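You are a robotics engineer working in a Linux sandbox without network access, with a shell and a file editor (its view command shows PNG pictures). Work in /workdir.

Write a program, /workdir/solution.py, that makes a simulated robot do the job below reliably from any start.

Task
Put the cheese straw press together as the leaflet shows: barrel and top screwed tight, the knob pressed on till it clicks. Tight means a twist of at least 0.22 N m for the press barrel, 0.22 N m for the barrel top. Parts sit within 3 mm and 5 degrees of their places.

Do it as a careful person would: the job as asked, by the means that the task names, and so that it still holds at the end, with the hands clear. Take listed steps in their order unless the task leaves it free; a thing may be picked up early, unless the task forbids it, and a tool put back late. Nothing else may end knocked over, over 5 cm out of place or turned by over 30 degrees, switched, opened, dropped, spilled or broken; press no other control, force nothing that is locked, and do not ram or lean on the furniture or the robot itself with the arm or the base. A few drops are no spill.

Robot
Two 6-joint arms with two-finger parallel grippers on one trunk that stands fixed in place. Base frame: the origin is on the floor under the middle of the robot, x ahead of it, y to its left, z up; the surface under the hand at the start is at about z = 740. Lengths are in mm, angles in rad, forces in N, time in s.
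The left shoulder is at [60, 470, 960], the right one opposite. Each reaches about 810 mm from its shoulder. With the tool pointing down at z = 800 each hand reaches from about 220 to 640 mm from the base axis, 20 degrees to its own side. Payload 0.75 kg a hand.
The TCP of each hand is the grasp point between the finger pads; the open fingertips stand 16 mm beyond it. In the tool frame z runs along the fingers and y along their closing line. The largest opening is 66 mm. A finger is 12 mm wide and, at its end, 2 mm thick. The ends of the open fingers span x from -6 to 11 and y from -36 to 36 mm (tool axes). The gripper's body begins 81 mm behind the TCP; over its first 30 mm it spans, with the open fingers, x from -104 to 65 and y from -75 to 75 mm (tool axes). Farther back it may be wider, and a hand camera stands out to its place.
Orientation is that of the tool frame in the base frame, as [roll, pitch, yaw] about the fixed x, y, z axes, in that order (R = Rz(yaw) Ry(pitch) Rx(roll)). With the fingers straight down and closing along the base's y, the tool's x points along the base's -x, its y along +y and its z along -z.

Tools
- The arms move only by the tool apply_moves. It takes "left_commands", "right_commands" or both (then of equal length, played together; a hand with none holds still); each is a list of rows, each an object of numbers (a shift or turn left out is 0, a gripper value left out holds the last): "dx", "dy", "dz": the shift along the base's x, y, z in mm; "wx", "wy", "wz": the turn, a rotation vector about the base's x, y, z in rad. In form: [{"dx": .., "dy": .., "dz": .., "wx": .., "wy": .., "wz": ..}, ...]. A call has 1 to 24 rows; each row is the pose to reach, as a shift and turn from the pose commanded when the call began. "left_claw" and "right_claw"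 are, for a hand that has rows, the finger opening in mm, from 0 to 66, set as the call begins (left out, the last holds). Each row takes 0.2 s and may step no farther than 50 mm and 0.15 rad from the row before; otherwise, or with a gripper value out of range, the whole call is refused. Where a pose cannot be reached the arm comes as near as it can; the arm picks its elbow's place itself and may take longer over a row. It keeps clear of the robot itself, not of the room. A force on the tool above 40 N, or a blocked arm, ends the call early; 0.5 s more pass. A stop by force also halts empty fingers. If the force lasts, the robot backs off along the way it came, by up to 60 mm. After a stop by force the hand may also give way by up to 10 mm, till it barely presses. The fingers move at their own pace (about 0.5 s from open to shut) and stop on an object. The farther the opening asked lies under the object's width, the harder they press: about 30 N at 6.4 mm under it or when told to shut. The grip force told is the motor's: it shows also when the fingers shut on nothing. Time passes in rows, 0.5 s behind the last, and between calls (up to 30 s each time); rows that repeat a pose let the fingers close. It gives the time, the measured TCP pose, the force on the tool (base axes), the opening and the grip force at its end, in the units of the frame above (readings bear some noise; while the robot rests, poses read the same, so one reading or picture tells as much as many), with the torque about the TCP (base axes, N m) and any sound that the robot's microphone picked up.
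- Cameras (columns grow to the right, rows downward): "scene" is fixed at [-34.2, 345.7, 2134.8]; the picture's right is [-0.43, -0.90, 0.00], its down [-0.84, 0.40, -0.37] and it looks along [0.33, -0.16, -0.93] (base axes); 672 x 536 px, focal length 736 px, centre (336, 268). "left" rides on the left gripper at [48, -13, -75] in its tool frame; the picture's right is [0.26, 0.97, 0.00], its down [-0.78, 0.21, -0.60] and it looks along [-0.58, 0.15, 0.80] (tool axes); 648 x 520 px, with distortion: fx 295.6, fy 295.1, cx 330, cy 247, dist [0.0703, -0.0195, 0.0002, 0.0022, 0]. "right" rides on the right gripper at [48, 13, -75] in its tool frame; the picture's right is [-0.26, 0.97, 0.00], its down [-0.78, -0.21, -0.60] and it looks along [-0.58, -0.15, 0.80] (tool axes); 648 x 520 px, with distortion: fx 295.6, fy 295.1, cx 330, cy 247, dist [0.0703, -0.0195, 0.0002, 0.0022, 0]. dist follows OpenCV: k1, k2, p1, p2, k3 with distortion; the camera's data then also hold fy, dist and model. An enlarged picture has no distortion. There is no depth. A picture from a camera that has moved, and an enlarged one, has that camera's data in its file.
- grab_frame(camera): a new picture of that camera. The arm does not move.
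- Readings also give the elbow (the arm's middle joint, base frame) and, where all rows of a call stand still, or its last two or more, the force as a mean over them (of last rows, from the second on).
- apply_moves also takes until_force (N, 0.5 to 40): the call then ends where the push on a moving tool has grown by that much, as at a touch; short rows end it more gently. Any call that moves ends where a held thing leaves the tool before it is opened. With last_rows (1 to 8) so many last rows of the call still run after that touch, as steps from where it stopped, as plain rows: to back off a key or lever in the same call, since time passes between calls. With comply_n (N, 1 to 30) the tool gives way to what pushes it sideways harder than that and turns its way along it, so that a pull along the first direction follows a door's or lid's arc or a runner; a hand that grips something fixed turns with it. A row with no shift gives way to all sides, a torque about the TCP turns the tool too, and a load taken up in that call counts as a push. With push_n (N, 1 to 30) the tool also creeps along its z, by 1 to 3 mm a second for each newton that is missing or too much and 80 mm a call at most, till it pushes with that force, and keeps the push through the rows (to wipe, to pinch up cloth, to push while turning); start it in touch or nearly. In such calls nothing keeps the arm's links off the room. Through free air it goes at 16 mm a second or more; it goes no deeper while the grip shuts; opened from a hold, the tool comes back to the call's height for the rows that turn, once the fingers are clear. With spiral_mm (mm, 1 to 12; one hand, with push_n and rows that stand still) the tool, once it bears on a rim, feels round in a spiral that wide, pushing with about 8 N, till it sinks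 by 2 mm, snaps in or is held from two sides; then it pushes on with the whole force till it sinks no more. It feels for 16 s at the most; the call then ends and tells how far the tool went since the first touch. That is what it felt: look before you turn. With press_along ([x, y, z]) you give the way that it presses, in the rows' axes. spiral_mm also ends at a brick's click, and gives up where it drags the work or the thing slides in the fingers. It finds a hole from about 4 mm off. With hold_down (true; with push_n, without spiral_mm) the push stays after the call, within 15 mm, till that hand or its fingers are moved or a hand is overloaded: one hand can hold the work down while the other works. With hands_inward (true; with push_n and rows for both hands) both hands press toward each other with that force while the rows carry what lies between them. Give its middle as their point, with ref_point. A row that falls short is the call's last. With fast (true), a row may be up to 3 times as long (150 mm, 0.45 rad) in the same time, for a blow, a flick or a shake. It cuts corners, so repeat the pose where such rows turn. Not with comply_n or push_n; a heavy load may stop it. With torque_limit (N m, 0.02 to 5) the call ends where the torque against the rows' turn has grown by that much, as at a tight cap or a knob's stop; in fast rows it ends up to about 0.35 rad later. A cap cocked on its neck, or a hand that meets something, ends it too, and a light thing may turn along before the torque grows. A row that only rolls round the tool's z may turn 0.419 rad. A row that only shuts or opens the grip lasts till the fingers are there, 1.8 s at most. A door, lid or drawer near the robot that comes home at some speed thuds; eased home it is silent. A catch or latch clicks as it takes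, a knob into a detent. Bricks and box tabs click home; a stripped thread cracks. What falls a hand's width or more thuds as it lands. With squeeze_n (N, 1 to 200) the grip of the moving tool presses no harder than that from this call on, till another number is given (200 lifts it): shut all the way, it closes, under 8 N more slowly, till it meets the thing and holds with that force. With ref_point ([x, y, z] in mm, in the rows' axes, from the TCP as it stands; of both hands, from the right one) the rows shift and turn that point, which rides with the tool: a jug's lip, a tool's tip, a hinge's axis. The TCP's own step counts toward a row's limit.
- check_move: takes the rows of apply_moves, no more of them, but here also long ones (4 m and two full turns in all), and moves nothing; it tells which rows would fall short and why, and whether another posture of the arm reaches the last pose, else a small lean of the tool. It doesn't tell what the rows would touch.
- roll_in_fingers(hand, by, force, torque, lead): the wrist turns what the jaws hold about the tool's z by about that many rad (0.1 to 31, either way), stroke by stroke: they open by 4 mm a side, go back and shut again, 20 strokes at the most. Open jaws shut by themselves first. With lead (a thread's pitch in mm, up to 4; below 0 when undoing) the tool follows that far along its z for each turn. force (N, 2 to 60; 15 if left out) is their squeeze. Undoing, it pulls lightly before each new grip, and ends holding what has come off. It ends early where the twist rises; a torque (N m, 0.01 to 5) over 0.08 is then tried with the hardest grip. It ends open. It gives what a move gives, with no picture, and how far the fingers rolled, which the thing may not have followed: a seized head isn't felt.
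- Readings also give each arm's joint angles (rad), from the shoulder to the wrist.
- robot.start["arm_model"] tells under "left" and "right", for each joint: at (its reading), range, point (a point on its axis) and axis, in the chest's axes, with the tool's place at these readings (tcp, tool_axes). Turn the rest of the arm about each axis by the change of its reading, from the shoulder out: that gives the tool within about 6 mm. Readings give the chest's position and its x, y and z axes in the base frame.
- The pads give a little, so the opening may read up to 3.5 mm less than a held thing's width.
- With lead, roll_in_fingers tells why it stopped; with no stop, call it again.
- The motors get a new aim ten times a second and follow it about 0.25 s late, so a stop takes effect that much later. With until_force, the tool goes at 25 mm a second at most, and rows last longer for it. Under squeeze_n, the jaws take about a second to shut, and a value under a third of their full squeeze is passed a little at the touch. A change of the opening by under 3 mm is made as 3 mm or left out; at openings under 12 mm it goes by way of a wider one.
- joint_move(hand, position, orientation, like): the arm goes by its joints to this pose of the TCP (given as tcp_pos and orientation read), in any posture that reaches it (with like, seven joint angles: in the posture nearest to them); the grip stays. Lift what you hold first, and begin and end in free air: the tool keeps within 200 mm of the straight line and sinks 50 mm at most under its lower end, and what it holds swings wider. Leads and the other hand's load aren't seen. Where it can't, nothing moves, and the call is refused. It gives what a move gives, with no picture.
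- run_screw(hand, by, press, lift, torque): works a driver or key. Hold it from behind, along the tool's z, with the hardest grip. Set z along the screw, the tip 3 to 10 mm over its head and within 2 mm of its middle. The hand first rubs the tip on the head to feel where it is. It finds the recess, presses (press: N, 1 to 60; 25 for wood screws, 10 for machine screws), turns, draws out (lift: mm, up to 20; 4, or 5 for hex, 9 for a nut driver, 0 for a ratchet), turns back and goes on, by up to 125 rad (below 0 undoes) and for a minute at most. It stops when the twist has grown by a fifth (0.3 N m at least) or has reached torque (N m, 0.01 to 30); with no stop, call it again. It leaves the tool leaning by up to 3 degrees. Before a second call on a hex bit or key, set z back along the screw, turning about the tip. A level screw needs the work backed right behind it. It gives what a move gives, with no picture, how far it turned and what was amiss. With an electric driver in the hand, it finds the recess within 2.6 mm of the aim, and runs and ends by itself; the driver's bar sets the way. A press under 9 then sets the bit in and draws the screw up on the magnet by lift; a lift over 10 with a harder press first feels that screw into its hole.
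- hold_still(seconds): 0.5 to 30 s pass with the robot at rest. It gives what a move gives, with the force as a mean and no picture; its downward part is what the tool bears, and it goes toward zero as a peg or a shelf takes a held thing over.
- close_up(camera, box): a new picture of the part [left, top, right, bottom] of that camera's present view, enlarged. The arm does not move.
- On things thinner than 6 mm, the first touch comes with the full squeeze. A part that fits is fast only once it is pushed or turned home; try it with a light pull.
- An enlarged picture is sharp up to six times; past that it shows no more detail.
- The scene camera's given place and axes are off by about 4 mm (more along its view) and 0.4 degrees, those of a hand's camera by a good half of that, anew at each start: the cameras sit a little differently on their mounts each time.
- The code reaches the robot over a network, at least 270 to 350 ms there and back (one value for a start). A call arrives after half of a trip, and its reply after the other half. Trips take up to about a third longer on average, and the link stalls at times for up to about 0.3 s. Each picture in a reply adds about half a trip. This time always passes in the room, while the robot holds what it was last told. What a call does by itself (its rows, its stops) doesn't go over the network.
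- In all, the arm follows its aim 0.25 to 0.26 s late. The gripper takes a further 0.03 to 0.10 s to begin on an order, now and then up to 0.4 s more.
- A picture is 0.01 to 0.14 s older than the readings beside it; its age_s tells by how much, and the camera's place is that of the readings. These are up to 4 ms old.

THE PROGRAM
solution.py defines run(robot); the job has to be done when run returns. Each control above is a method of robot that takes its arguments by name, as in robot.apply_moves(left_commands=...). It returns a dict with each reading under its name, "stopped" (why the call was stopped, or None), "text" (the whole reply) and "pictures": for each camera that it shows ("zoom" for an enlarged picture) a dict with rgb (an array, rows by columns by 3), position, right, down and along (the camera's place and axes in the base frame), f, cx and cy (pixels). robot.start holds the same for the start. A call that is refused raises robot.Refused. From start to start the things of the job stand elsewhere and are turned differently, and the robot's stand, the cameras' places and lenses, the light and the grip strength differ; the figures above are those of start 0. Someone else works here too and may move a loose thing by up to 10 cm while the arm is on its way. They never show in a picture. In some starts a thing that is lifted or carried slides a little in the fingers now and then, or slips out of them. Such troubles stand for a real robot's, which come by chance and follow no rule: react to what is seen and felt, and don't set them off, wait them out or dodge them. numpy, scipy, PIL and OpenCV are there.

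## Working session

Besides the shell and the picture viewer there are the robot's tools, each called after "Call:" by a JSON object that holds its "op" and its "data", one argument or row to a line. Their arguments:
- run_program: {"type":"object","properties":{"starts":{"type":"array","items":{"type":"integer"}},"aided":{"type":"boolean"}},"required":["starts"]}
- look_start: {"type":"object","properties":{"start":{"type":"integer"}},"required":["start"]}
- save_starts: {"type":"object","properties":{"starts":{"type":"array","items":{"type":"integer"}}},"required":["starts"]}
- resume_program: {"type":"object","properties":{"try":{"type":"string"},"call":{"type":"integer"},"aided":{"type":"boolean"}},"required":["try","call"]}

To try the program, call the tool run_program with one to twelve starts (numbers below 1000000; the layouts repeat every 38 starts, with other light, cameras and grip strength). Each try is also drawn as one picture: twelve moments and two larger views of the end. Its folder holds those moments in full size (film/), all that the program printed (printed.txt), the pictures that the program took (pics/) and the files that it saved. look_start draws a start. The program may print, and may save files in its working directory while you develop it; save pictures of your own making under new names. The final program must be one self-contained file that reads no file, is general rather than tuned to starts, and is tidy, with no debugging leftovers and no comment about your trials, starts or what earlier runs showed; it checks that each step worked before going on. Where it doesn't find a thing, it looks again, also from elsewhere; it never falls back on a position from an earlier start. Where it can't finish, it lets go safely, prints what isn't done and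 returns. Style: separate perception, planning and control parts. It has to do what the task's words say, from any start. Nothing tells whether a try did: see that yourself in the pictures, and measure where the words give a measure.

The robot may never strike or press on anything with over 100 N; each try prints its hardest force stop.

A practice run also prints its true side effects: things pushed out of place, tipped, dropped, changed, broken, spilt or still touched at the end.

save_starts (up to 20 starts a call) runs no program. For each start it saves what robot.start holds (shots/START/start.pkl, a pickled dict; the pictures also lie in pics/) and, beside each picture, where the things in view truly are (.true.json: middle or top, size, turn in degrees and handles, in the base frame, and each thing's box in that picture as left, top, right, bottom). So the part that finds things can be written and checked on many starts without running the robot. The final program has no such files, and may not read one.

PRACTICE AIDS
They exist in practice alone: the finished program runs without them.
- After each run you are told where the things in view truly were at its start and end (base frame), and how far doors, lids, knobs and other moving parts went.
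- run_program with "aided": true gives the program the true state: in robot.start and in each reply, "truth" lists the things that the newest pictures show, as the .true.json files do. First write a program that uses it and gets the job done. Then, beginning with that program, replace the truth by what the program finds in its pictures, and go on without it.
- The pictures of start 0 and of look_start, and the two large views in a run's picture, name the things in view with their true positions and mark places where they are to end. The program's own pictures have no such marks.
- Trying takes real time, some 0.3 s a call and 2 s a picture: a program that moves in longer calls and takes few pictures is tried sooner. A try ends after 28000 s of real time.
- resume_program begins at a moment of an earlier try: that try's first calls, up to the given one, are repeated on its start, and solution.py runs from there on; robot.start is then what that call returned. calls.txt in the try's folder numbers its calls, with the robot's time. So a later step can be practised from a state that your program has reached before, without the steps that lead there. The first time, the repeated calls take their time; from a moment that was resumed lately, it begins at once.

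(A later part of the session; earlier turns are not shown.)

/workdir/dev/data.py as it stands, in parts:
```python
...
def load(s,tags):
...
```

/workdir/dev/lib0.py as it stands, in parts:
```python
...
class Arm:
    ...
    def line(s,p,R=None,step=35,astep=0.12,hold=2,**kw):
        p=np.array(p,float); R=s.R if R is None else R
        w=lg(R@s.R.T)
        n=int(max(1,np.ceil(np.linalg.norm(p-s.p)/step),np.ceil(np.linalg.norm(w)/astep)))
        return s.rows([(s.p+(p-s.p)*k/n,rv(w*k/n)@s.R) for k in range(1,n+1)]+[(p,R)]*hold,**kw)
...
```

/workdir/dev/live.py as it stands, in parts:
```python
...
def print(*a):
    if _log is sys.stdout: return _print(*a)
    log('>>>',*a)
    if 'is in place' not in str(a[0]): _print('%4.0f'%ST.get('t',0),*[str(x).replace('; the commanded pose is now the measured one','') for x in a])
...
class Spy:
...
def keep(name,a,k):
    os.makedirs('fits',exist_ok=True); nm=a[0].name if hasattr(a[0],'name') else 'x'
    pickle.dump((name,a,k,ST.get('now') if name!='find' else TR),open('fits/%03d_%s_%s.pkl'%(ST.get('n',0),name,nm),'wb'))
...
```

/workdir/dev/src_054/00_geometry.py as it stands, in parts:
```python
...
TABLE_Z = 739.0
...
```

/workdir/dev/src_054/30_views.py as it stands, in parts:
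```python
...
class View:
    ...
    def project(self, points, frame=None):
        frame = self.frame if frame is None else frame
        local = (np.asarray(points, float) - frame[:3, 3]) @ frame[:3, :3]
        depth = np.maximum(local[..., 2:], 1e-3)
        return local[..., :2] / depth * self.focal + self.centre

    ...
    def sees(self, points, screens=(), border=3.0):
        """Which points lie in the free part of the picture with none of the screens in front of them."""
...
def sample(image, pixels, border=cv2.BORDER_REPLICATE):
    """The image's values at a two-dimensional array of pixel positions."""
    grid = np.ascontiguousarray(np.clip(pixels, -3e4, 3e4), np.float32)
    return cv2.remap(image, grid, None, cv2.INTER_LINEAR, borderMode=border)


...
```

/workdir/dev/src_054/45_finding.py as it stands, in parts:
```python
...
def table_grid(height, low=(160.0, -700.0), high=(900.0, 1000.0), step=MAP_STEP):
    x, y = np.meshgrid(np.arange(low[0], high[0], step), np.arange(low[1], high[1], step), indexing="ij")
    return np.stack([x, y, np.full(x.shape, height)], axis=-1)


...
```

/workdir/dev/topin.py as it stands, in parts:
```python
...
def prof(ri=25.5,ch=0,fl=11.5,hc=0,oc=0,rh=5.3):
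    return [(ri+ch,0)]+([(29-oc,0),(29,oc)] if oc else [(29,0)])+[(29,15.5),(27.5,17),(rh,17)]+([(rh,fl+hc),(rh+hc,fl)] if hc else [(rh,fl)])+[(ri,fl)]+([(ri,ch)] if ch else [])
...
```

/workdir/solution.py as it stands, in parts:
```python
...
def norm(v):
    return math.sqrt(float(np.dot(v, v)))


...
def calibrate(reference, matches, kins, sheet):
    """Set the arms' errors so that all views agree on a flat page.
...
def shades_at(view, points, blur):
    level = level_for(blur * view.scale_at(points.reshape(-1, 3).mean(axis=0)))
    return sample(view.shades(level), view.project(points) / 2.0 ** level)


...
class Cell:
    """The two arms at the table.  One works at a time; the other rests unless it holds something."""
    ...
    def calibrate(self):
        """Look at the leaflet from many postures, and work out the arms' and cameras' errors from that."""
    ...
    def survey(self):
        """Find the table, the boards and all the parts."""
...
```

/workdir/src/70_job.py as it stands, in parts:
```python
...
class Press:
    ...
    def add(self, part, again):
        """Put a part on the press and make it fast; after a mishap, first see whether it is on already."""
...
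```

View /tmp/s.png

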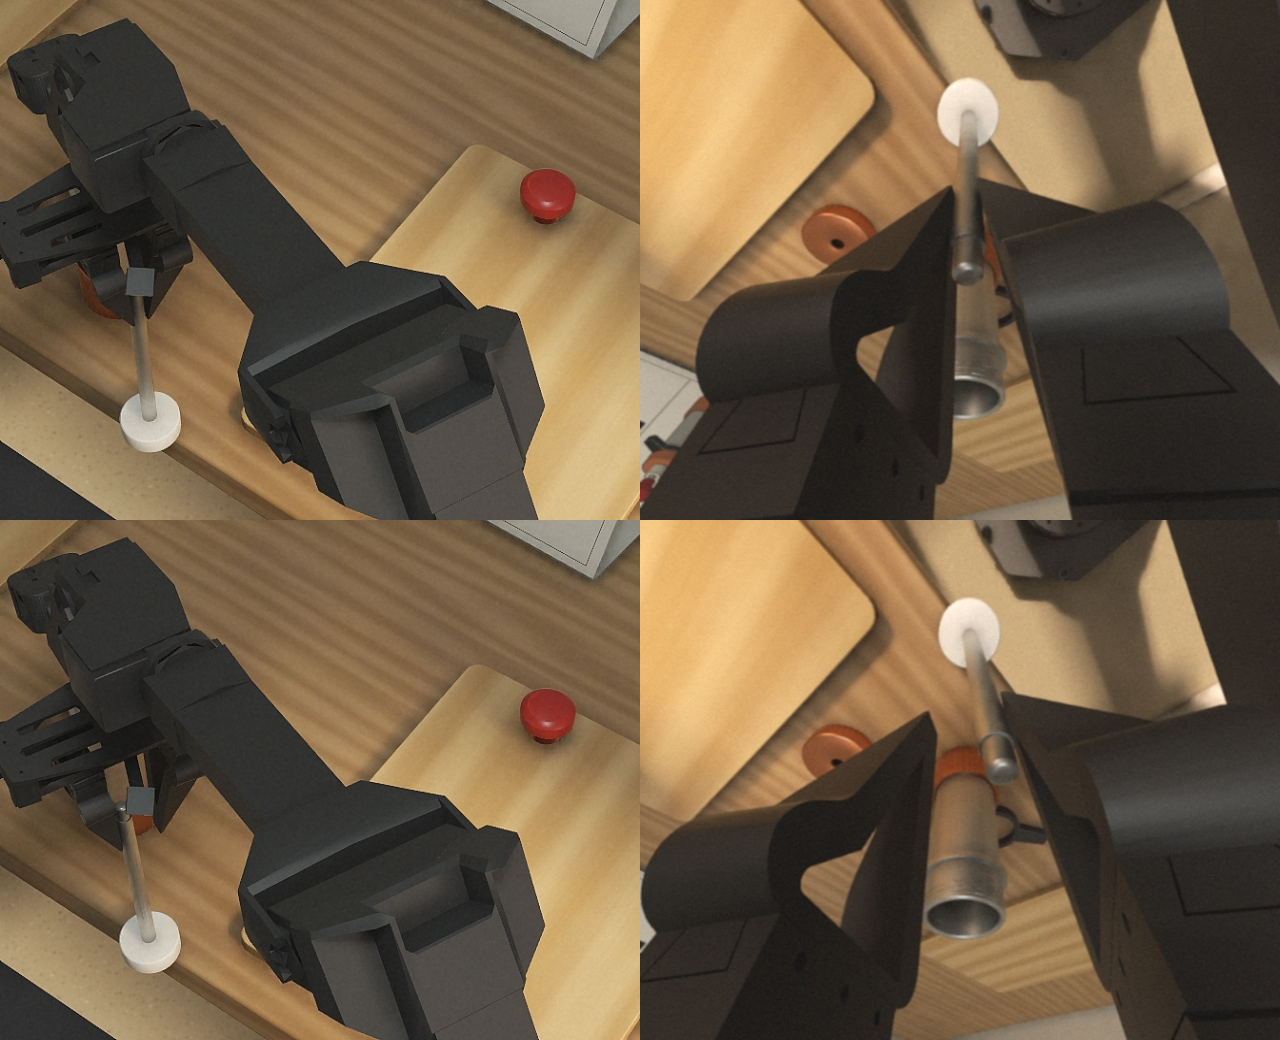

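```bash
cd /workdir; sed -n 1,62p src/45_finding.py; cat src/30_views.py; sed -n 285,312p src/20_shapes.py; ls dev; ls runs | tr '\n' ' ' | cut -c1-3000
```

```text
# ======================================================================================
# Perception: finding the table, the boards and the parts
# ======================================================================================

MAP_STEP = 4.0
GOOD_FIT, SURE_FIT, POOR_FIT = 0.55, 0.48, 0.3
ROUGH_REACHES = (4.0, 4.0, 3.0, 3.0, 2.0, 2.0, 1.4, 1.0, 0.7, 0.5)


def ramp(values, none, full):
    return np.clip((values - none) / (full - none), 0.0, 1.0)


def tint(shades, colour):
    """How much shades, taken relative to the table's wood, look like a colour."""
    light, red, blue = np.moveaxis(shades, -1, 0)
    if colour == "wood":
        return ramp(np.hypot(red, blue), 0.22, 0.12)
    if colour == "copper":
        return ramp(red, 0.1, 0.25) * ramp(red, 1.0, 0.8) * ramp(blue, 0.17, 0.07) * ramp(red + blue, -0.05, 0.1)
    if colour == "red":
        return ramp(red, 0.3, 0.6) * ramp(blue + 0.2 * red, 0.12, 0.24)
    if colour == "brass":
        return ramp(blue, -0.08, -0.2) * ramp(red + blue, 0.1, -0.05)
    grey = ramp(0.75 * blue - 0.65 * red, 0.05, 0.2) * ramp(red, 0.08, 0.0)
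    return grey * {"white": ramp(light, -0.35, 0.05), "black": ramp(light, -0.15, -0.4), "steel": 1.0}[colour]


def table_grid(height, low=(160.0, -700.0), high=(900.0, 1000.0), step=MAP_STEP):
    x, y = np.meshgrid(np.arange(low[0], high[0], step), np.arange(low[1], high[1], step), indexing="ij")
    return np.stack([x, y, np.full(x.shape, height)], axis=-1)


def shades_at(view, points, blur):
    level = level_for(blur * view.scale_at(points.reshape(-1, 3).mean(axis=0)))
    return sample(view.shades(level), view.project(points) / 2.0 ** level)


def wood_shades(views):
    """The shades of the table's wood, as each camera shows them."""
    grid = table_grid(TABLE_Z, (300.0, -300.0), (700.0, 640.0), 12.0)
    samples = {}
    for view in views:
        samples.setdefault(view.camera, []).append(shades_at(view, grid, 2.0)[view.sees(grid)])
    return {camera: np.median(np.concatenate(found), axis=0) for camera, found in samples.items()}


def table_map(views, grid, measure, behind=None):
    """The mean over the views of a measure of their shades, on a level grid, and where none sees it."""
    total, count = np.zeros(grid.shape[:2]), np.zeros(grid.shape[:2])
    for view in views:
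        seen = view.sees(grid)
        if behind is not None:
            seen &= behind(view.eye + (grid - view.eye) * (view.eye[2] - TABLE_Z) / (view.eye[2] - grid[0, 0, 2]))
        if seen.any():
            level = level_for(2.0 * view.scale_at(grid[seen].mean(axis=0)))
            total[seen] += measure(sample(view.shades(level), view.project(grid) / 2.0 ** level)[seen] - view.wood)
            count += seen
    return (total / np.maximum(count, 1.0)).astype(np.float32), count == 0


def find_table(views):
# ======================================================================================
# Perception: pictures
# ======================================================================================

MASK_STEP = 4
EDGE_STEP = 0.035
SHADE_AXES = np.array([[1 / 3, 1 / 3, 1 / 3], [1.6, -1.6, 0.0], [0.0, -1.2, 1.2]], np.float32)


class View:
    """An undistorted picture and the best known pose of the camera that took it."""

    def __init__(self, picture, camera, nominal=None, joints=None):
        self.rgb = np.asarray(picture["rgb"], np.uint8)
        self.size = np.array(self.rgb.shape[1::-1])
        self.focal = float(picture["f"])
        self.centre = np.array([picture["cx"], picture["cy"]]) - 0.5
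        self.camera = camera
        self.joints = joints
        self.read_frame = picture_pose(picture)
        self.frame = self.read_frame
        self.tool = None
        self.doubt = 2.0 if camera == "scene" else 0.6
        if nominal is not None:
            self.drift = inverse(nominal.forward(joints) @ nominal.read_mount) @ self.read_frame
            self.drift = nominal.read_mount @ self.drift @ inverse(nominal.read_mount)
        self.covered = np.zeros(self.size[::-1] // MASK_STEP + 1, np.uint8)
        self.wood = None
        self._shades, self._grain = {}, {}

    @property
    def eye(self):
        return self.frame[:3, 3]

    def project(self, points, frame=None):
        frame = self.frame if frame is None else frame
        local = (np.asarray(points, float) - frame[:3, 3]) @ frame[:3, :3]
        depth = np.maximum(local[..., 2:], 1e-3)
        return local[..., :2] / depth * self.focal + self.centre

    def rays(self, pixels, frame=None):
        frame = self.frame if frame is None else frame
        flat = (np.asarray(pixels, float) - self.centre) / self.focal
        return flat @ frame[:3, :2].T + frame[:3, 2]

    def on_plane(self, pixels, origin, normal, frame=None):
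        frame = self.frame if frame is None else frame
        rays = self.rays(pixels, frame)
        return frame[:3, 3] + rays * ((origin - frame[:3, 3]) @ normal / (rays @ normal))[..., None]

    def inside(self, pixels, border=0.0):
        return np.all((pixels >= border) & (pixels <= self.size - 1 - border), axis=-1)

    def cover(self, corners):
        """Leave out what a convex body takes up in the picture."""
        if np.all((corners - self.eye) @ self.frame[:3, 2] > 1.0):
            pixels = np.clip(self.project(corners) / MASK_STEP, -3e4, 3e4).round().astype(np.int32)
            cv2.fillConvexPoly(self.covered, cv2.convexHull(pixels), 1)

    def cover_balls(self, balls):
        turns = np.linspace(0.0, 2 * math.pi, 14, endpoint=False)
        circle = np.stack([np.cos(turns), np.sin(turns), 0.0 * turns], axis=1)
        for ball in balls:
            self.cover(ball[:3] + (ball[3] + 12.0) * circle @ turn_onto(UP, ball[:3] - self.eye).T)

    def sees(self, points, screens=(), border=3.0):
        """Which points lie in the free part of the picture with none of the screens in front of them."""
        pixels = self.project(points)
        seen = self.inside(pixels, border)
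        column, row = np.round(pixels[seen] / MASK_STEP).astype(int).T
        seen[seen] = self.covered[row, column] == 0
        for screen in screens:
            if seen.any():
                seen[seen] = ~screen.hides(points[seen], self.eye)
        return seen

    def scale_at(self, point):
        """Pixels per mm."""
        return self.focal / max(float((point - self.eye) @ self.frame[:3, 2]), 1.0)

    def shades(self, level=0):
        """Lightness, redness and blueness on a scale of ratios, halved level times."""
        if level not in self._shades:
            if level == 0:
                self._shades[0] = cv2.transform(np.log(self.rgb.astype(np.float32) + 20.0), SHADE_AXES)
            else:
                self._shades[level] = cv2.pyrDown(self.shades(level - 1))
        return self._shades[level]

    def grain(self, level):
        """The cosine and sine of twice the direction across the edges, faded where there are none."""
        if level not in self._grain:
            du, dv = (cv2.Sobel(self.shades(level), cv2.CV_32F, *order, scale=0.125) for order in ((1, 0), (0, 1)))
            uu, uv, vv = (np.sum(a * b, axis=-1) for a, b in ((du, du), (du, dv), (dv, dv)))
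            grain = np.dstack([uu - vv, 2.0 * uv]) / (uu + vv + EDGE_STEP ** 2)[..., None]
            self._grain[level] = cv2.GaussianBlur(grain, (0, 0), 0.6)
        return self._grain[level]


def sample(image, pixels, border=cv2.BORDER_REPLICATE):
    """The image's values at a two-dimensional array of pixel positions."""
    grid = np.ascontiguousarray(np.clip(pixels, -3e4, 3e4), np.float32)
    return cv2.remap(image, grid, None, cv2.INTER_LINEAR, borderMode=border)


def cover_fingers(view, opening):
    for side in (1.0, -1.0):
        view.cover(transform(view.tool, (FINGER_HULL + [0.0, opening / 2.0, 0.0]) * [1.0, side, 1.0]))


def place_view(view, kin):
    """Correct a hand camera's read pose by the arm's known errors."""
    view.tool = kin.forward(view.joints) @ view.drift
    view.frame = view.tool @ kin.mount


def lens_of(picture):
    matrix = np.array([[picture["f"], 0.0, picture["cx"] - 0.5],
                       [0.0, picture.get("fy", picture["f"]), picture["cy"] - 0.5], [0.0, 0.0, 1.0]])
    return matrix, np.asarray(picture.get("dist", np.zeros(5)), float)


def undistorted(picture):
    matrix, distortion = lens_of(picture)
    square = matrix.copy()
    square[0, 0] = square[1, 1] = matrix[0, 0] * max(1.0, 1.01 + 1.9 * distortion[0] + 3.6 * distortion[1])
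    rgb = cv2.undistort(np.asarray(picture["rgb"], np.uint8), matrix, distortion, None, square)
    return dict(picture, rgb=rgb, f=square[0, 0])


def zoom_box(picture, points, margin):
    """The part of a camera's view that holds points given in the camera's frame."""
    size = np.array(np.shape(picture["rgb"])[1::-1], float)
    depth = np.maximum(points[:, 2:], 20.0)
    flat = np.clip(np.vstack([points[:, :2] - margin, points[:, :2] + margin]) / np.vstack([depth, depth]), -1.3, 1.3)
    pixels = cv2.projectPoints(np.c_[flat, np.ones(len(flat))], np.zeros(3), np.zeros(3), *lens_of(picture))[0][:, 0]
    low, high = np.clip(pixels.min(axis=0), 0, size), np.clip(pixels.max(axis=0), 0, size)
    span = size * np.clip(np.max((high - low) / size), 1 / 6, 1.0)
    corner = np.clip((low + high - span) / 2, 0, size - span)
    return [int(round(v)) for v in (*corner, *(corner + span))]


BOARD_SIZE = np.array([250.0, 300.0, 10.0])
PLATFORM = Block.between([-240.0, -605.0, 700.0], [185.0, 605.0, 835.0])
POLE = Block.between([-260.0, -60.0, 700.0], [-60.0, 60.0, 2000.0])


class World:
    """What is known of the table and the things on it; what is not known yet counts as filled."""

    def __init__(self):
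        self.parts = {name: Part(shape) for name, shape in SHAPES.items()}
        self.fitted, self.boards = [], []
        self.leaflet = Block.between([660.0, -200.0, 0.0], [2e3, 2e3, 1010.0])
        self.table_low, self.table_high = np.array([190.0, -600.0]), np.array([1000.0, 660.0])

    def obstacles(self, but=(), berth=0.0):
        """All that is in the way, with a berth round the parts that are on the press."""
        floor = Block.between([-2e3, -2e3, 0.0], [2e3, 2e3, TABLE_Z])
        wall = Block.between([-2e3, self.table_high[1] + 5.0, 0.0], [2e3, 3e3, 3e3])
        things = [Berth(part, berth * (part in self.fitted)) if part.frame is not None else
                  Block.between([190.0, -2e3, 0.0], [2e3, 2e3, TABLE_Z + 15.0 + part.shape.height])
                  for part in self.parts.values() if part not in but]
        return [floor, wall, PLATFORM, POLE, self.leaflet] + self.boards + things

    def on_table(self, points, margin=0.0):
        return np.all((points[..., :2] > self.table_low + margin) & (points[..., :2] < self.table_high - margin), axis=-1)

    def board_gap(self, points):
        """How far points lie from the nearest board, seen from above; below zero on it."""
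__pycache__
boards.py
build.py
built_041.py
built_054.py
cal
cal1.pkl
cal1.py
cal2.py
cal3.pkl
cal3.py
cal4.pkl
cal4.py
cal5.py
cal6.py
cal7.py
chk.py
cock.py
cock2.py
cock3.py
cock4.py
cock5.py
collect.py
data.py
drift.py
ed.py
exp.py
far.py
far2.py
find1.py
find2.py
find3.py
fit1.py
flip.py
fr.py
fr2.py
hand.py
helds.py
holdmap.py
leans.py
lg.sh
lib0.py
live.py
load.py
off.py
par.sh
plung.py
port2.py
portraits.py
probe.py
refine.py
refits.py
ringmap.py
ringmap2.py
rnd.py
rnd2.py
route1.py
route2.py
sh.py
sheet.py
show.py
sites.py
src_044
src_047
src_054
star.py
stub.py
t.py
topin.py
truefits.py
unused.py
ways.py
002_start0 003_start0 004_start18 005_start0 005_start18 005_start5 006_start0 006_start18 006_start5 007_start0 007_start18 007_start5 008_start0 008_start18 009_start0 009_start18 009_start5 010_start0 010_start18 011_start0 012_start0 013_start0 014_start0 015_start0 016_start0 017_start0 018_start0 019_start0 020_start0 021_start0 021_start11 021_start15 021_start3 022_start1 022_start2 022_start4 022_start5 022_start6 022_start7 022_start8 022_start9 023_start10 023_start12 023_start13 023_start14 023_start16 023_start17 023_start18 023_start19 024_start0 025_start0 026_start0 026_start1 026_start2 026_start6 027_start1 027_start3 027_start4 027_start5 027_start6 027_start7 027_start8 027_start9 028_start6 029_start10 029_start11 029_start12 029_start13 029_start14 029_start15 029_start16 029_start7 030_start10 030_start11 030_start16 030_start17 030_start18 030_start19 030_start44 030_start45 031_start10 031_start38 031_start39 031_start40 031_start41 031_start42 031_start43 031_start46 032_start39 034_start0 036_start43 037_start43 038_start0 039_start39 039_start47 039_start48 039_start49 039_start50 039_start51 039_start52 039_start53 040_start39 040_start51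 040_start54 040_start55 040_start56 040_start57 040_start76 040_start77 041_start78 041_start79 041_start80 041_start81 041_start84 041_start86 041_start87 041_start91 042_start79 042_start84 042_start86 042_start87 042_start91 043_start57 043_start76 044_start57 044_start76 045_start57 045_start76 045_start79 045_start84 046_start76 047_start79 047_start82 047_start83 047_start84 047_start85 047_start87 047_start91 048_start114 048_start88 048_start89 048_start90 048_start92 048_start93 048_start94 048_start95 049_start115 049_start116 049_start20 049_start21 049_start22 049_start23 049_start24 049_start25 049_start26 049_start27 050_start117 050_start118 050_start119 050_start120 050_start121 050_start122 050_start123 050_start124 051_start125 051_start126 051_start127 051_start128 051_start129 051_start130 051_start131 051_start132 051_start133 051_start134 051_start135 051_start136 053_start123 053_start127 053_start128 053_start133 053_start134 053_start135 054_start28 054_start29 054_start30 054_start31 054_start32 054_start33 054_start34 054_start35 054_start36 054_start37 055_start37 056_start37 057_start37 
```

```bash
cd /workdir; cat dev/live.py; grep -h "table" runs/05[013]_start*/log.txt | head -60 | cut -c1-200
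```

```text
"""Dev harness: src + cached calibration + comparisons with truth."""
import sys,glob,pickle,time,os,traceback
for _f in sorted(glob.glob('/workdir/src/*.py')): exec(compile(open(_f).read(),_f,'exec'))
np.set_printoptions(precision=1,suppress=True,linewidth=220)
_run=run; _print=print; TR={}; ST={}; CACHE=True
_log=open('log.txt','w',buffering=1) if '/runs/' in os.getcwd() else sys.stdout
def log(*a): _print('%4.0f #%d'%(ST.get('t',0),ST.get('n',0)),*a,file=_log)
def print(*a):
    if _log is sys.stdout: return _print(*a)
    log('>>>',*a)
    if 'is in place' not in str(a[0]): _print('%4.0f'%ST.get('t',0),*[str(x).replace('; the commanded pose is now the measured one','') for x in a])
def key(S): return '%.1f_%.1f'%(S['left_tcp_pos'][0],S['pictures']['scene']['position'][0])
class Spy:
    def __init__(s,r): s.r=r; s.start=r.start; s.Refused=r.Refused
    def __getattr__(s,n):
        f=getattr(s.r,n)
        def g(**k):
            if n=='joint_move': log('  joint_move',k['hand'],np.array(k['like']))
            try: r=f(**k)
            except s.Refused as e: print('REFUSED',n,e); raise
            ST['n']=ST.get('n',0)+1; ST['t']=r.get('time',ST.get('t',0))
            if 'truth' in r and r['pictures']: ST['now']={t['name'].split()[-1]:t for t in r['truth']}; TR.update(ST['now'])
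            ex=[l for l in r['text'].split('\n') if l.startswith('heard') or 'out of reach' in l]
            if ex or r.get('stopped'): log('   !!',ex,(r.get('stopped') or '')[:70],r.get('left_tcp_pos'),r.get('right_tcp_pos'))
            return r
        return g
def vs(part):
    t=ST.get('now',{}).get(part.name)
    if t is None: return ''
    return 'err %s tilt %.1f/%s'%(part.middle-t['centre'],math.degrees(part.tilt),t['tilt'])
def snap(tag,fit):
    if not fit.views: return
    v=fit.views[0]; im=v.rgb.copy(); P,T,W=outline(v,fit.part,fit.part.shape.size/20,fit.screens)
    for x in v.project(P)+fit.slips[0]: cv2.circle(im,tuple((x*16).round().astype(int)),14,(0,255,0),-1,cv2.LINE_AA,4)
    cv2.imwrite('f%03d_%s_%s.jpg'%(ST.get('n',0),tag,fit.part.name),im[...,::-1])
def _vstate(v):
    d=dict(v.__dict__,_shades={},_grain={}); d['rgb']=cv2.imencode('.jpg',v.rgb,[1,97,cv2.IMWRITE_JPEG_SAMPLING_FACTOR,cv2.IMWRITE_JPEG_SAMPLING_FACTOR_444])[1]; return d
def _vset(v,d): v.__dict__.update(d); v.rgb=cv2.imdecode(d['rgb'],1)
View.__getstate__=_vstate; View.__setstate__=_vset
def _shape(n): return SHAPES[n]
Shape.__reduce__=lambda s:(_shape,(s.name,))
def keep(name,a,k):
    os.makedirs('fits',exist_ok=True); nm=a[0].name if hasattr(a[0],'name') else 'x'
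    pickle.dump((name,a,k,ST.get('now') if name!='find' else TR),open('fits/%03d_%s_%s.pkl'%(ST.get('n',0),name,nm),'wb'))
def wrapf(name):
    f=globals()[name]
    def g(*a,**k):
        if _log is not sys.stdout: keep(name,a,k)
        t=time.process_time(); r=f(*a,**k)
        if _log is sys.stdout: return r
        if r is None: log(name,a[0].name,'None',ST.get('now',{}).get(a[0].name,{}).get('centre'),a[0].middle)
        else: log(name,r.part.name,'%.2f/%.2f'%(r.score,merit(r)),r.part.frame[:3,3],vs(r.part),'%.1fs'%(time.process_time()-t)); snap(name,r)
        return r
    globals()[name]=g
for _n in ('refit','fit_upright','fit_on_axis','fit_held'): wrapf(_n)
_st=is_still_there
def is_still_there(part,view,screens):
    keep('still',(part,view,screens),{}); fit=Fit(part,[view],pose_spread(2.0,0.05,0.05),screens).settle(ROUGH_REACHES[4:]); r=_st(part,view,screens)
    log('  still',part.name,r,'%.2f'%merit(fit),fit.part.at(part.shape.bulk)-part.at(part.shape.bulk)); return r
_fp=find_parts
def find_parts(names,views,world,area=None):
    if _log is not sys.stdout and ST.setdefault('finds',0)<3: ST['finds']+=1; keep('find',(names,views,world,area),{})
    r=_fp(names,views,world,area); log('find',names,' '.join('%s %.2f %s %.0f;'%(n,merit(f),f.part.middle.round(),math.degrees(f.part.tilt)) for n,f in r.items())); return r
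def wrapm(cls,name,after=None,before=None):
    f=getattr(cls,name)
    def g(s,*a,**k):
        if before: before(s,*a)
        t=time.process_time(); r=f(s,*a,**k)
        if after: after(s,r,time.process_time()-t,*a)
        return r
    setattr(cls,name,g)
def state(a): return 'F %s Mz %.2f op %.1f'%(a.force,a.torque[2],a.opening)
wrapm(Arm,'line_up',lambda s,r,t,goal,*a:log('  line_up',s.hand,(s.tool-goal)[:3,3],state(s)))
wrapm(Arm,'advance',lambda s,r,t,goal,*a:log('  advance',s.hand,'z %.0f'%goal[2,3],(s.tool-goal)[:3,3],np.array(a[1:2]),state(s)))
wrapm(Arm,'grip',lambda s,r,t,w:log('  grip',s.hand,r,s.opening,w,'N',s.rig.reply[s.hand+'_finger_force']))
wrapm(Arm,'feel_in',lambda s,r,t,w:log('  feel_in',r))
wrapm(Press,'twist',lambda s,r,t,tool,a,b,p:log('  twist %.1f push %.0f -> %.2f'%(b,p,r),'cal %.3f nom %.3f'%(-s.arm.torque@s.arm.tool[:3,2],-s.arm.torque@s.arm.nominal.forward(s.arm.joints)[:3,2]),(s.arm.tool-tool)[:3,3],state(s.arm)))
wrapm(Press,'push_home',lambda s,r,t,f:log('  push_home',s.clicked))
wrapm(Cell,'measure_hold',lambda s,r,t,a:log('  hold',a.hand,transform(inverse(a.hold),PAD),'lean %.1f'%math.degrees(angle_between(a.hold[:3,2],-UP))))
def _plan(name):
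    def after(s,r,t,part,*a): log(name,part.name,None if r is None else '%s %.1f %s %s'%(r.arm.hand,r.cost,np.array(r.notes['kind']),r.before),'%.1fs'%t)
    wrapm(Cell,name,after)
_plan('plan_fitting_grasp'); _plan('plan_any_grasp'); _plan('plan_moving_grasp')
for _n in ('look_closely','stand','lay_down','hand_over','shift_aside','recover'): wrapm(Cell,_n,before=lambda s,*a,_n=_n:log(_n))
def errors_of(k):
    a=inverse(k.read_stand)@k.stand; b=inverse(k.read_mount)@k.mount
    return np.r_[k.offset,a[:3,3],rotation_vector(a),b[:3,3],rotation_vector(b)]
_cal=Cell.calibrate
def _calibrate(s):
    p='/workdir/dev/cal/%s.pkl'%key(s.rig.robot.start)
    if CACHE and os.path.exists(p):
        c=pickle.load(open(p,'rb'))
        for a in s.arms: a.kin.set_errors(c[a.hand])
        s.rig.scene_error=c['scene']; s.place_leaflet(c['page'])
    else:
        _cal(s); pickle.dump(dict({a.hand:errors_of(a.kin) for a in s.arms},scene=s.rig.scene_error,page=s.page),open(p,'wb'))
Cell.calibrate=_calibrate
def run(robot):
    try: _run(Spy(robot))
    except Exception: print(traceback.format_exc())
    import resource; print('cpu %.0f calls %d MB %d'%(time.process_time(),ST['n'],resource.getrusage(0).ru_maxrss/1024))
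def _yaws():
    n=ST.get('now',{}); r,b=(n.get(k,{}) for k in('ring','barrel'))
    return 'ring %s %s rel %s tilt %s'%(r.get('centre'),r.get('yaw'),(b.get('yaw',0)-r.get('yaw',0)+180)%360-180,r.get('tilt'))
def _steady(s,part,plan):
    t=ST.get('now',{}).get(part.name); log('steady',part.name,part.middle,vs(part),_yaws())
wrapm(Press,'steady',before=_steady)
wrapm(Press,'tighten_barrel',lambda s,r,t,b:log('tighten_barrel',r,s.site,_yaws()))
wrapm(Press,'plan_steadying',lambda s,r,t,*a:log('plan_steadying',s.site,r[0],r[1].notes,r[1].before,'%.1fs'%t))
_Fit=Fit.settle
def _settle(s,*a,**k):
    r=_Fit(s,*a,**k)
    if sys._getframe(1).f_code.co_name=='steady_ring' and _log is not sys.stdout:
        log('ring look %.2f'%r.score,'moved',r.part.middle-Part(r.part.shape,r.guess).middle,vs(r.part)); snap('side',r)
    return r
Fit.settle=_settle
_pr=plan_route
def plan_route(space,begin,end,*a):
    r=_pr(space,begin,end,*a)
    if r is None and _log is not sys.stdout:
        os.makedirs('fits',exist_ok=True); pickle.dump((space,begin,end),open('fits/%03d_route.pkl'%ST.get('n',0),'wb')); log('NO ROUTE',begin,end,space.gaps([begin]).ravel().round(),space.gaps([end]).ravel().round())
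    return r
```

```bash
cd /workdir; cat > dev/tables.py <<'E'
import sys; sys.path.insert(0,'/workdir/dev')
from live import *
def surveys(pattern='0[3-9]*'):
    seen=set()
    for d in sorted(glob.glob('/workdir/runs/%s_start*'%pattern),reverse=True):
        s=int(d.split('start')[1]); f=sorted(glob.glob(d+'/fits/*_find_x.pkl'))
        if not f or s in seen: continue
        try: name,a,k,tr=pickle.load(open(f[0],'rb'))
        except Exception as e: continue
        if len(a[1])<12: continue
        seen.add(s); yield s,d,a[1],a[2]
if __name__=='__main__':
    out=[]
    for s,d,views,world in surveys():
        out.append((s%38,s,world.table_low,world.table_high,len(views)))
    for o in sorted(out,key=lambda o:o[:2]): print(*o)
E
python dev/tables.py
```

```text
0 76 [ 228. -452.] [896. 824.] 15
0 114 [ 228. -448.] [896. 828.] 15
1 115 [ 212. -496.] [896. 780.] 15
2 116 [ 284. -456.] [896. 824.] 15
3 79 [ 188. -452.] [896. 820.] 15
3 117 [ 188. -452.] [896. 820.] 15
4 118 [ 184. -400.] [896. 876.] 15
5 119 [ 192. -504.] [896. 768.] 15
6 82 [ 228. -356.] [896. 916.] 15
6 120 [ 228. -360.] [896. 912.] 15
7 83 [ 272. -448.] [896. 832.] 15
7 121 [ 264. -452.] [896. 828.] 15
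8 84 [ 200. -504.] [896. 772.] 15
8 122 [ 188. -504.] [896. 772.] 15
9 85 [ 224. -504.] [896. 772.] 15
9 123 [ 224. -504.] [896. 776.] 15
10 124 [ 236. -456.] [896. 824.] 15
11 87 [ 232. -548.] [896. 728.] 15
11 125 [ 236. -552.] [896. 724.] 15
12 88 [ 184. -552.] [896. 724.] 15
12 126 [ 188. -552.] [896. 724.] 15
13 89 [ 180. -400.] [896. 876.] 15
13 127 [ 236. -404.] [896. 872.] 15
14 90 [ 236. -452.] [896. 824.] 15
14 128 [ 236. -452.] [896. 824.] 15
15 91 [ 232. -604.] [896. 676.] 15
15 129 [ 232. -604.] [896. 672.] 15
16 92 [ 188. -552.] [896. 724.] 15
16 130 [ 192. -556.] [896. 720.] 15
17 93 [ 212. -348.] [896. 928.] 15
17 131 [ 184. -352.] [896. 924.] 15
18 94 [ 240. -508.] [896. 772.] 15
18 132 [ 236. -508.] [896. 768.] 15
19 57 [ 188. -452.] [896. 824.] 15
19 95 [ 184. -452.] [896. 820.] 15
19 133 [ 184. -452.] [896. 824.] 15
20 20 [ 232. -508.] [896. 772.] 15
20 134 [ 232. -508.] [896. 772.] 15
21 21 [ 184. -404.] [896. 876.] 15
21 135 [ 184. -404.] [896. 876.] 15
22 22 [ 228. -552.] [896. 724.] 15
22 136 [ 228. -556.] [896. 724.] 15
23 23 [ 232. -452.] [896. 828.] 15
24 24 [ 184. -504.] [896. 772.] 15
25 25 [ 192. -456.] [896. 820.] 15
26 26 [ 188. -408.] [896. 868.] 15
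27 27 [ 236. -508.] [896. 768.] 15
```

```bash
cd /workdir; cat > dev/tables2.py <<'E'
import sys; sys.path.insert(0,'/workdir/dev')
from tables import *
want=[int(a) for a in sys.argv[1:]]
rows=[]
for s,d,views,world in surveys():
    if s not in want: continue
    grid=table_grid(TABLE_Z,(120.,-500.),(420.,820.),3.0); ims=[]
    for cam in ('scene','right','left'):
        tot=np.zeros(grid.shape,np.float32); n=np.zeros(grid.shape[:2])
        for v in views:
            if v.camera!=cam: continue
            seen=v.sees(grid); tot[seen]+=sample(v.rgb,v.project(grid))[seen]; n+=seen
        im=(tot/np.maximum(n,1)[...,None]).astype(np.uint8)[::-1,::-1,::-1].copy()
        r=int((420-world.table_low[0])/3); im[r,:30]=(0,255,0); im[r,-30:]=(0,255,0)
        cv2.putText(im,'%d %s'%(s,cam),(3,14),0,0.45,(0,255,255),1); ims.append(im)
    rows.append(np.hstack(ims))
cv2.imwrite('/tmp/s.png',cv2.resize(np.vstack(rows),None,fx=1.3,fy=1.3))
E
python dev/tables2.py 89 127 93 131 115 116 83 121 84 122
```

```text
(no output)
```

View /tmp/s.png

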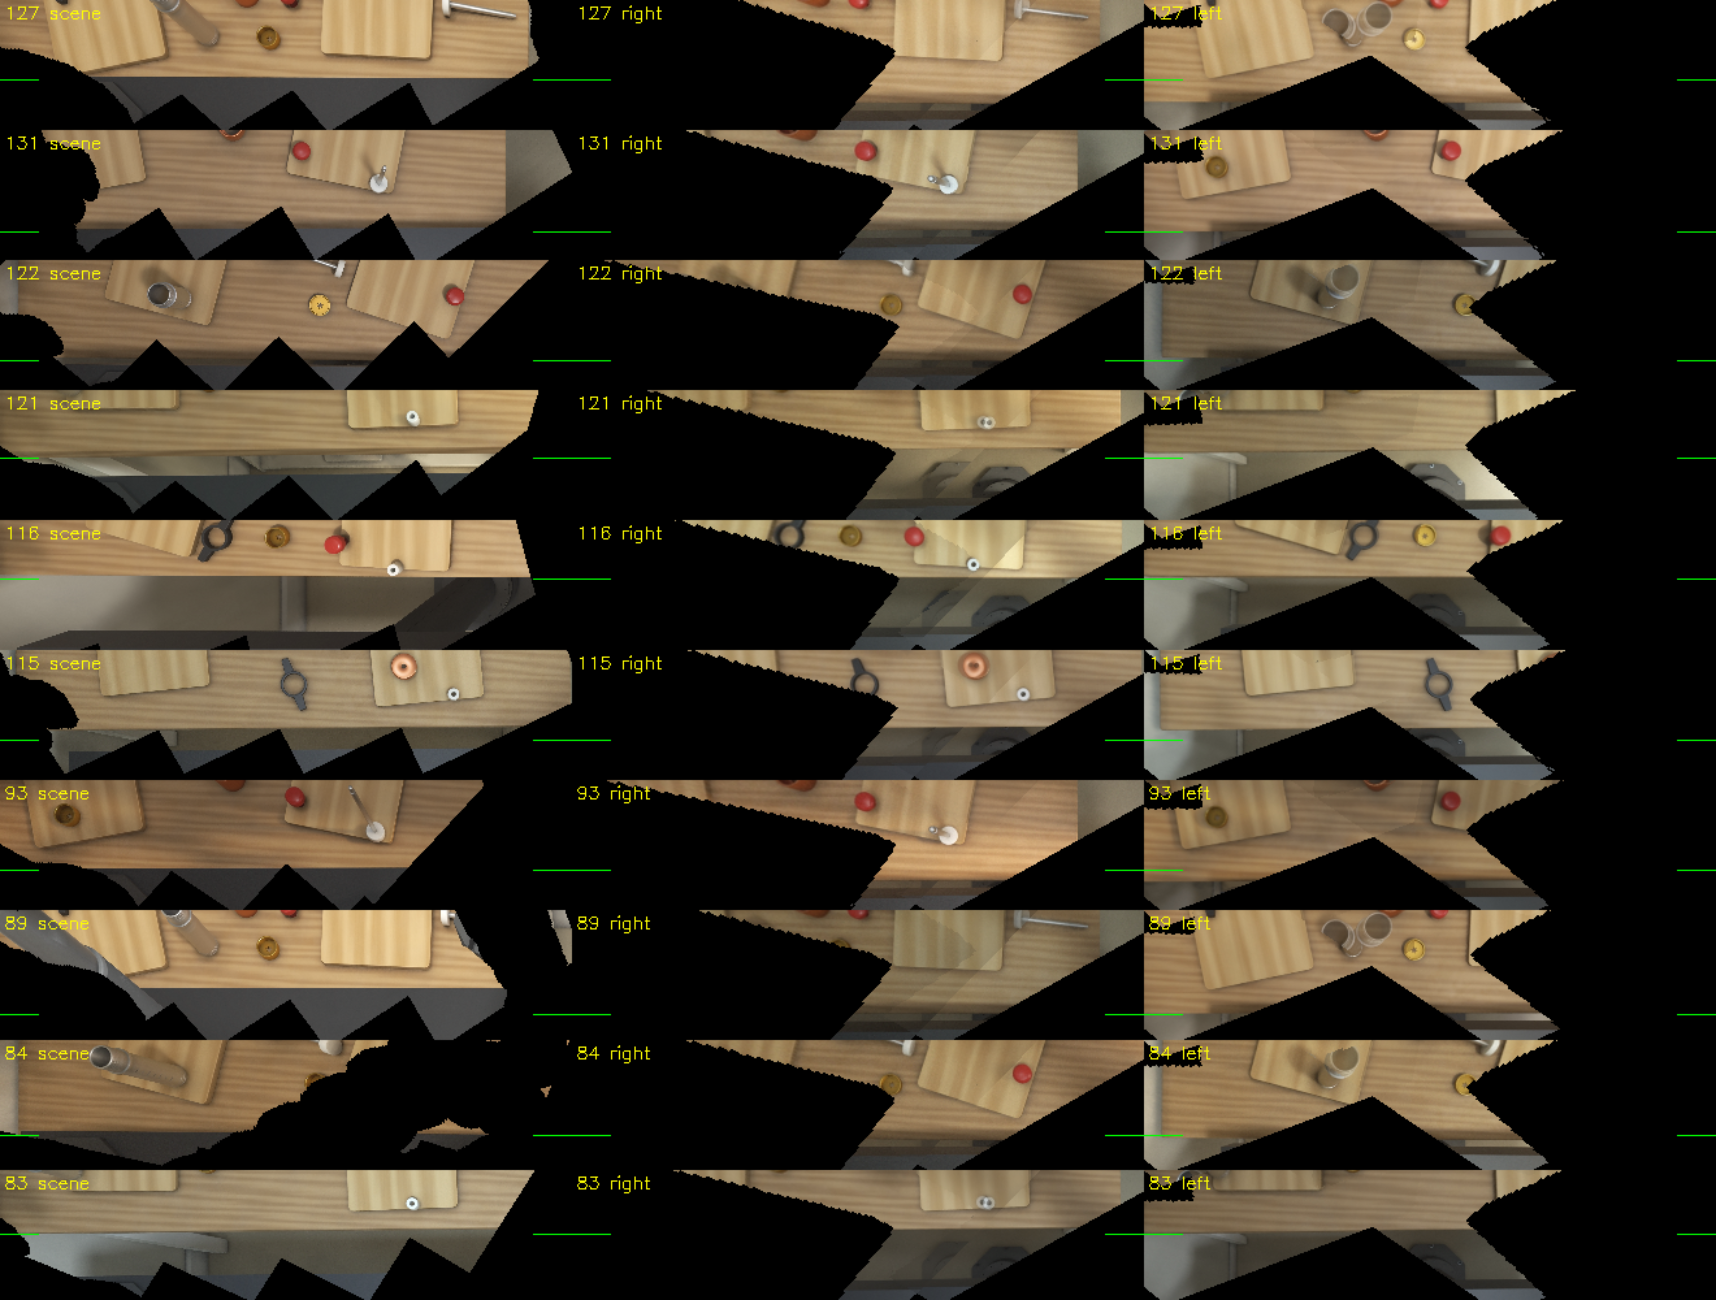

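```bash
cd /workdir; cat > dev/stub_survey.py <<'E'
import sys; sys.path.insert(0,'/workdir/dev')
import live
from live import *
def run(robot):
    cell = Cell(Spy(robot)); cell.calibrate()
    Cell.search = lambda s, views=(): keep('find', ([], views, s.world, None), {})
    cell.survey()
    live._print(cell.world.table_low, cell.world.table_high)
E
cp dev/stub_survey.py solution.py
```

```text
(no output)
```

Call:
{"op": "run_program", "data": {
  "starts": [37,31,33,35,36],
  "aided": true
}}

```text
start 37: the program ran to its end; ended at 203 s after 81 calls; force stops 0; side effects: none; picture: runs/058_start37/film.png
truly, at the start (base frame, mm): press foot ring middle [534.0, 140.0, 758.0], turned -60.0 degrees; star die middle [514.0, 377.0, 756.0], turned -71.0 degrees; plunger middle [354.0, -194.0, 832.0], turned -128.0 degrees; finger yoke middle [386.0, 175.0, 745.0], turned -52.0 degrees; stop collar middle [590.0, -247.0, 759.0], turned -85.0 degrees; press barrel middle [615.0, 545.0, 805.0], turned -94.0 degrees; barrel top middle [431.0, 17.0, 748.0], turned 50.0 degrees; palm knob middle [586.0, -111.0, 765.0], turned 41.0 degrees; maple board middle [468.0, -156.0, 745.0], turned -90.0 degrees
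truly, at the end (base frame, mm): press foot ring middle [534.0, 140.0, 758.0], turned -60.0 degrees; star die middle [514.0, 377.0, 756.0], turned -71.0 degrees; plunger middle [354.0, -194.0, 832.0], turned -128.0 degrees; finger yoke middle [386.0, 175.0, 745.0], turned -52.0 degrees; stop collar middle [590.0, -247.0, 759.0], turned -85.0 degrees; press barrel middle [615.0, 545.0, 805.0], turned -94.0 degrees; barrel top middle [431.0, 17.0, 748.0], turned 50.0 degrees; palm knob middle [586.0, -111.0, 765.0], turned 41.0 degrees; maple board middle [503.0, 437.0, 745.0], turned -91.0 degrees
[ 228. -504.] [896. 772.]

start 31: the program ran to its end; ended at 203 s after 79 calls; force stops 0; side effects: none; picture: runs/058_start31/film.png
truly, at the start (base frame, mm): press foot ring middle [395.0, 115.0, 758.0], turned -92.0 degrees; star die middle [525.0, 259.0, 752.0], turned -169.0 degrees; plunger middle [644.0, -107.0, 753.0], turned 72.0 degrees; finger yoke middle [308.0, 305.0, 755.0], turned 55.0 degrees; stop collar middle [277.0, 33.0, 749.0], turned -105.0 degrees; press barrel middle [435.0, 223.0, 795.0], turned -97.0 degrees; barrel top middle [530.0, -14.0, 754.0], turned -51.0 degrees; palm knob middle [460.0, -168.0, 765.0], turned 180.0 degrees; maple board middle [388.0, -177.0, 745.0], turned -80.0 degrees; maple board middle [403.0, 407.0, 745.0], turned -92.0 degrees; leaflet middle [715.0, 127.0, 873.0], turned -95.0 degrees
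truly, at the end (base frame, mm): press foot ring middle [395.0, 115.0, 758.0], turned -92.0 degrees; star die middle [525.0, 259.0, 752.0], turned -169.0 degrees; plunger middle [644.0, -107.0, 753.0], turned 72.0 degrees; finger yoke middle [308.0, 305.0, 755.0], turned 55.0 degrees; stop collar middle [277.0, 33.0, 749.0], turned -105.0 degrees; press barrel middle [435.0, 223.0, 795.0], turned -97.0 degrees; barrel top middle [530.0, -14.0, 754.0], turned -51.0 degrees; palm knob middle [460.0, -168.0, 765.0], turned 180.0 degrees; maple board middle [403.0, 407.0, 745.0], turned -92.0 degrees
[ 184. -544.] [896. 736.]

start 33: the program ran to its end; ended at 222 s after 84 calls; force stops 0; side effects: none; picture: runs/058_start33/film.png
truly, at the start (base frame, mm): press foot ring middle [449.0, 215.0, 758.0], turned -105.0 degrees; star die middle [280.0, 239.0, 746.0], turned 166.0 degrees; plunger middle [512.0, -207.0, 832.0], turned 44.0 degrees; finger yoke middle [316.0, 498.0, 755.0], turned -180.0 degrees; stop collar middle [294.0, -97.0, 759.0], turned 32.0 degrees; press barrel middle [480.0, 318.0, 795.0], turned 164.0 degrees; barrel top middle [495.0, -13.0, 758.0], turned 179.0 degrees; palm knob middle [357.0, -7.0, 765.0], turned -142.0 degrees; maple board middle [405.0, -106.0, 745.0], turned -79.0 degrees; maple board middle [368.0, 487.0, 745.0], turned -90.0 degrees; leaflet middle [723.0, 168.0, 873.0], turned -90.0 degrees
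truly, at the end (base frame, mm): press foot ring middle [449.0, 215.0, 758.0], turned -105.0 degrees; star die middle [280.0, 239.0, 746.0], turned 166.0 degrees; plunger middle [512.0, -207.0, 832.0], turned 44.0 degrees; finger yoke middle [316.0, 498.0, 755.0], turned -180.0 degrees; stop collar middle [294.0, -97.0, 759.0], turned 32.0 degrees; press barrel middle [480.0, 318.0, 795.0], turned 164.0 degrees; barrel top middle [495.0, -13.0, 758.0], turned 179.0 degrees; palm knob middle [357.0, -7.0, 765.0], turned -142.0 degrees; maple board middle [368.0, 487.0, 745.0], turned -90.0 degrees
[ 184. -452.] [896. 824.]

start 35: the program ran to its end; ended at 173 s after 75 calls; force stops 0; side effects: none; picture: runs/058_start35/film.png
truly, at the start (base frame, mm): press foot ring middle [458.0, 78.0, 758.0], turned -78.0 degrees; star die middle [308.0, 127.0, 746.0], turned -59.0 degrees; plunger middle [413.0, -46.0, 822.0], turned -53.0 degrees; finger yoke middle [535.0, 328.0, 755.0], turned -176.0 degrees; stop collar middle [343.0, -91.0, 749.0], turned -179.0 degrees; press barrel middle [622.0, 168.0, 795.0], turned -167.0 degrees; barrel top middle [595.0, -144.0, 758.0], turned 170.0 degrees; palm knob middle [533.0, -317.0, 765.0], turned -16.0 degrees; maple board middle [485.0, -254.0, 745.0], turned -92.0 degrees; maple board middle [422.0, 361.0, 745.0], turned -97.0 degrees
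truly, at the end (base frame, mm): press foot ring middle [458.0, 78.0, 758.0], turned -78.0 degrees; star die middle [308.0, 127.0, 746.0], turned -59.0 degrees; plunger middle [413.0, -46.0, 822.0], turned -53.0 degrees; finger yoke middle [535.0, 328.0, 755.0], turned -176.0 degrees; stop collar middle [343.0, -91.0, 749.0], turned -179.0 degrees; press barrel middle [622.0, 168.0, 795.0], turned -167.0 degrees; barrel top middle [595.0, -144.0, 758.0], turned 170.0 degrees; palm knob middle [533.0, -317.0, 765.0], turned -16.0 degrees; maple board middle [422.0, 361.0, 745.0], turned -97.0 degrees
[ 228. -600.] [896. 676.]

start 36: the program ran to its end; ended at 188 s after 77 calls; force stops 0; side effects: none; picture: runs/058_start36/film.png
truly, at the start (base frame, mm): press foot ring middle [439.0, 68.0, 758.0], turned -92.0 degrees; star die middle [531.0, 362.0, 754.0], turned -31.0 degrees; plunger middle [230.0, -72.0, 822.0], turned -44.0 degrees; finger yoke middle [546.0, 68.0, 745.0], turned -87.0 degrees; stop collar middle [566.0, -195.0, 749.0], turned 2.0 degrees; press barrel middle [453.0, 482.0, 805.0], turned -168.0 degrees; barrel top middle [351.0, -82.0, 757.0], turned 146.0 degrees; palm knob middle [471.0, -48.0, 755.0], turned -49.0 degrees; maple board middle [374.0, -214.0, 745.0], turned -87.0 degrees; maple board middle [374.0, 380.0, 745.0], turned -92.0 degrees; leaflet middle [727.0, 111.0, 873.0], turned -83.0 degrees
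truly, at the end (base frame, mm): press foot ring middle [439.0, 68.0, 758.0], turned -92.0 degrees; star die middle [531.0, 362.0, 754.0], turned -31.0 degrees; plunger middle [230.0, -72.0, 822.0], turned -44.0 degrees; finger yoke middle [546.0, 68.0, 745.0], turned -87.0 degrees; stop collar middle [566.0, -195.0, 749.0], turned 2.0 degrees; press barrel middle [453.0, 482.0, 805.0], turned -168.0 degrees; barrel top middle [351.0, -82.0, 757.0], turned 146.0 degrees; palm knob middle [471.0, -48.0, 755.0], turned -49.0 degrees; maple board middle [374.0, 380.0, 745.0], turned -92.0 degrees
[ 200. -552.] [896. 728.]
```

```bash
cd /workdir; cp dev/built_054.py solution.py; cat > dev/tables3.py <<'E'
import sys; sys.path.insert(0,'/workdir/dev')
from tables import *
def profile(views,world):
    grid=table_grid(TABLE_Z,(160.,world.table_low[1]+20),(420.,world.table_high[1]-20),4.0)
    out={}
    for cam in ('scene','hand'):
        tot=np.zeros(grid.shape[:2]); n=np.zeros(grid.shape[:2]); dx=np.array([5.,0,0])
        for v in views:
            if (v.camera=='scene')!=(cam=='scene'): continue
            seen=v.sees(grid+dx)&v.sees(grid-dx)
            if not seen.any(): continue
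            d=shades_at(v,grid+dx,1.0)-shades_at(v,grid-dx,1.0)
            tot[seen]+=np.linalg.norm(d,axis=-1)[seen]; n+=seen
        m=np.where(n>0,tot/np.maximum(n,1),np.nan)
        out[cam]=m
    return grid[:,0,0],out
res={}
for s,d,views,world in surveys():
    res[s]=(world.table_low[0],)+profile(views,world)
pickle.dump(res,open('/tmp/prof.pkl','wb'))
E
python dev/tables3.py; cat > /tmp/pl.py <<'E'
import pickle,numpy as np,cv2,warnings
warnings.simplefilter('ignore')
res=pickle.load(open('/tmp/prof.pkl','rb')); ims=[]
for s in sorted(res,key=lambda s:(s%38,s)):
    f,x,o=res[s]; im=np.full((110,270,3),255,np.uint8)
    for cam,c in (('scene',(0,0,255)),('hand',(255,0,0))):
        p=np.nan_to_num(np.nanpercentile(o[cam],35,axis=1)); pts=np.c_[x-155,105-np.minimum(p,0.5)*200].astype(np.int32)
        cv2.polylines(im,[pts],False,c,1)
    cv2.line(im,(0,85),(270,85),(200,200,200)); cv2.line(im,(int(f-155),100),(int(f-155),110),(0,160,0),2)
    cv2.putText(im,'%d/%d'%(s,s%38),(200,14),0,0.45,(0,0,0),1); cv2.rectangle(im,(0,0),(269,109),(0,0,0)); ims.append(im)
while len(ims)%6: ims.append(ims[0]*0)
cv2.imwrite('/tmp/s.png',np.vstack([np.hstack(ims[i:i+6]) for i in range(0,len(ims),6)]))
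E
python /tmp/pl.py
```

```text
(no output)
```

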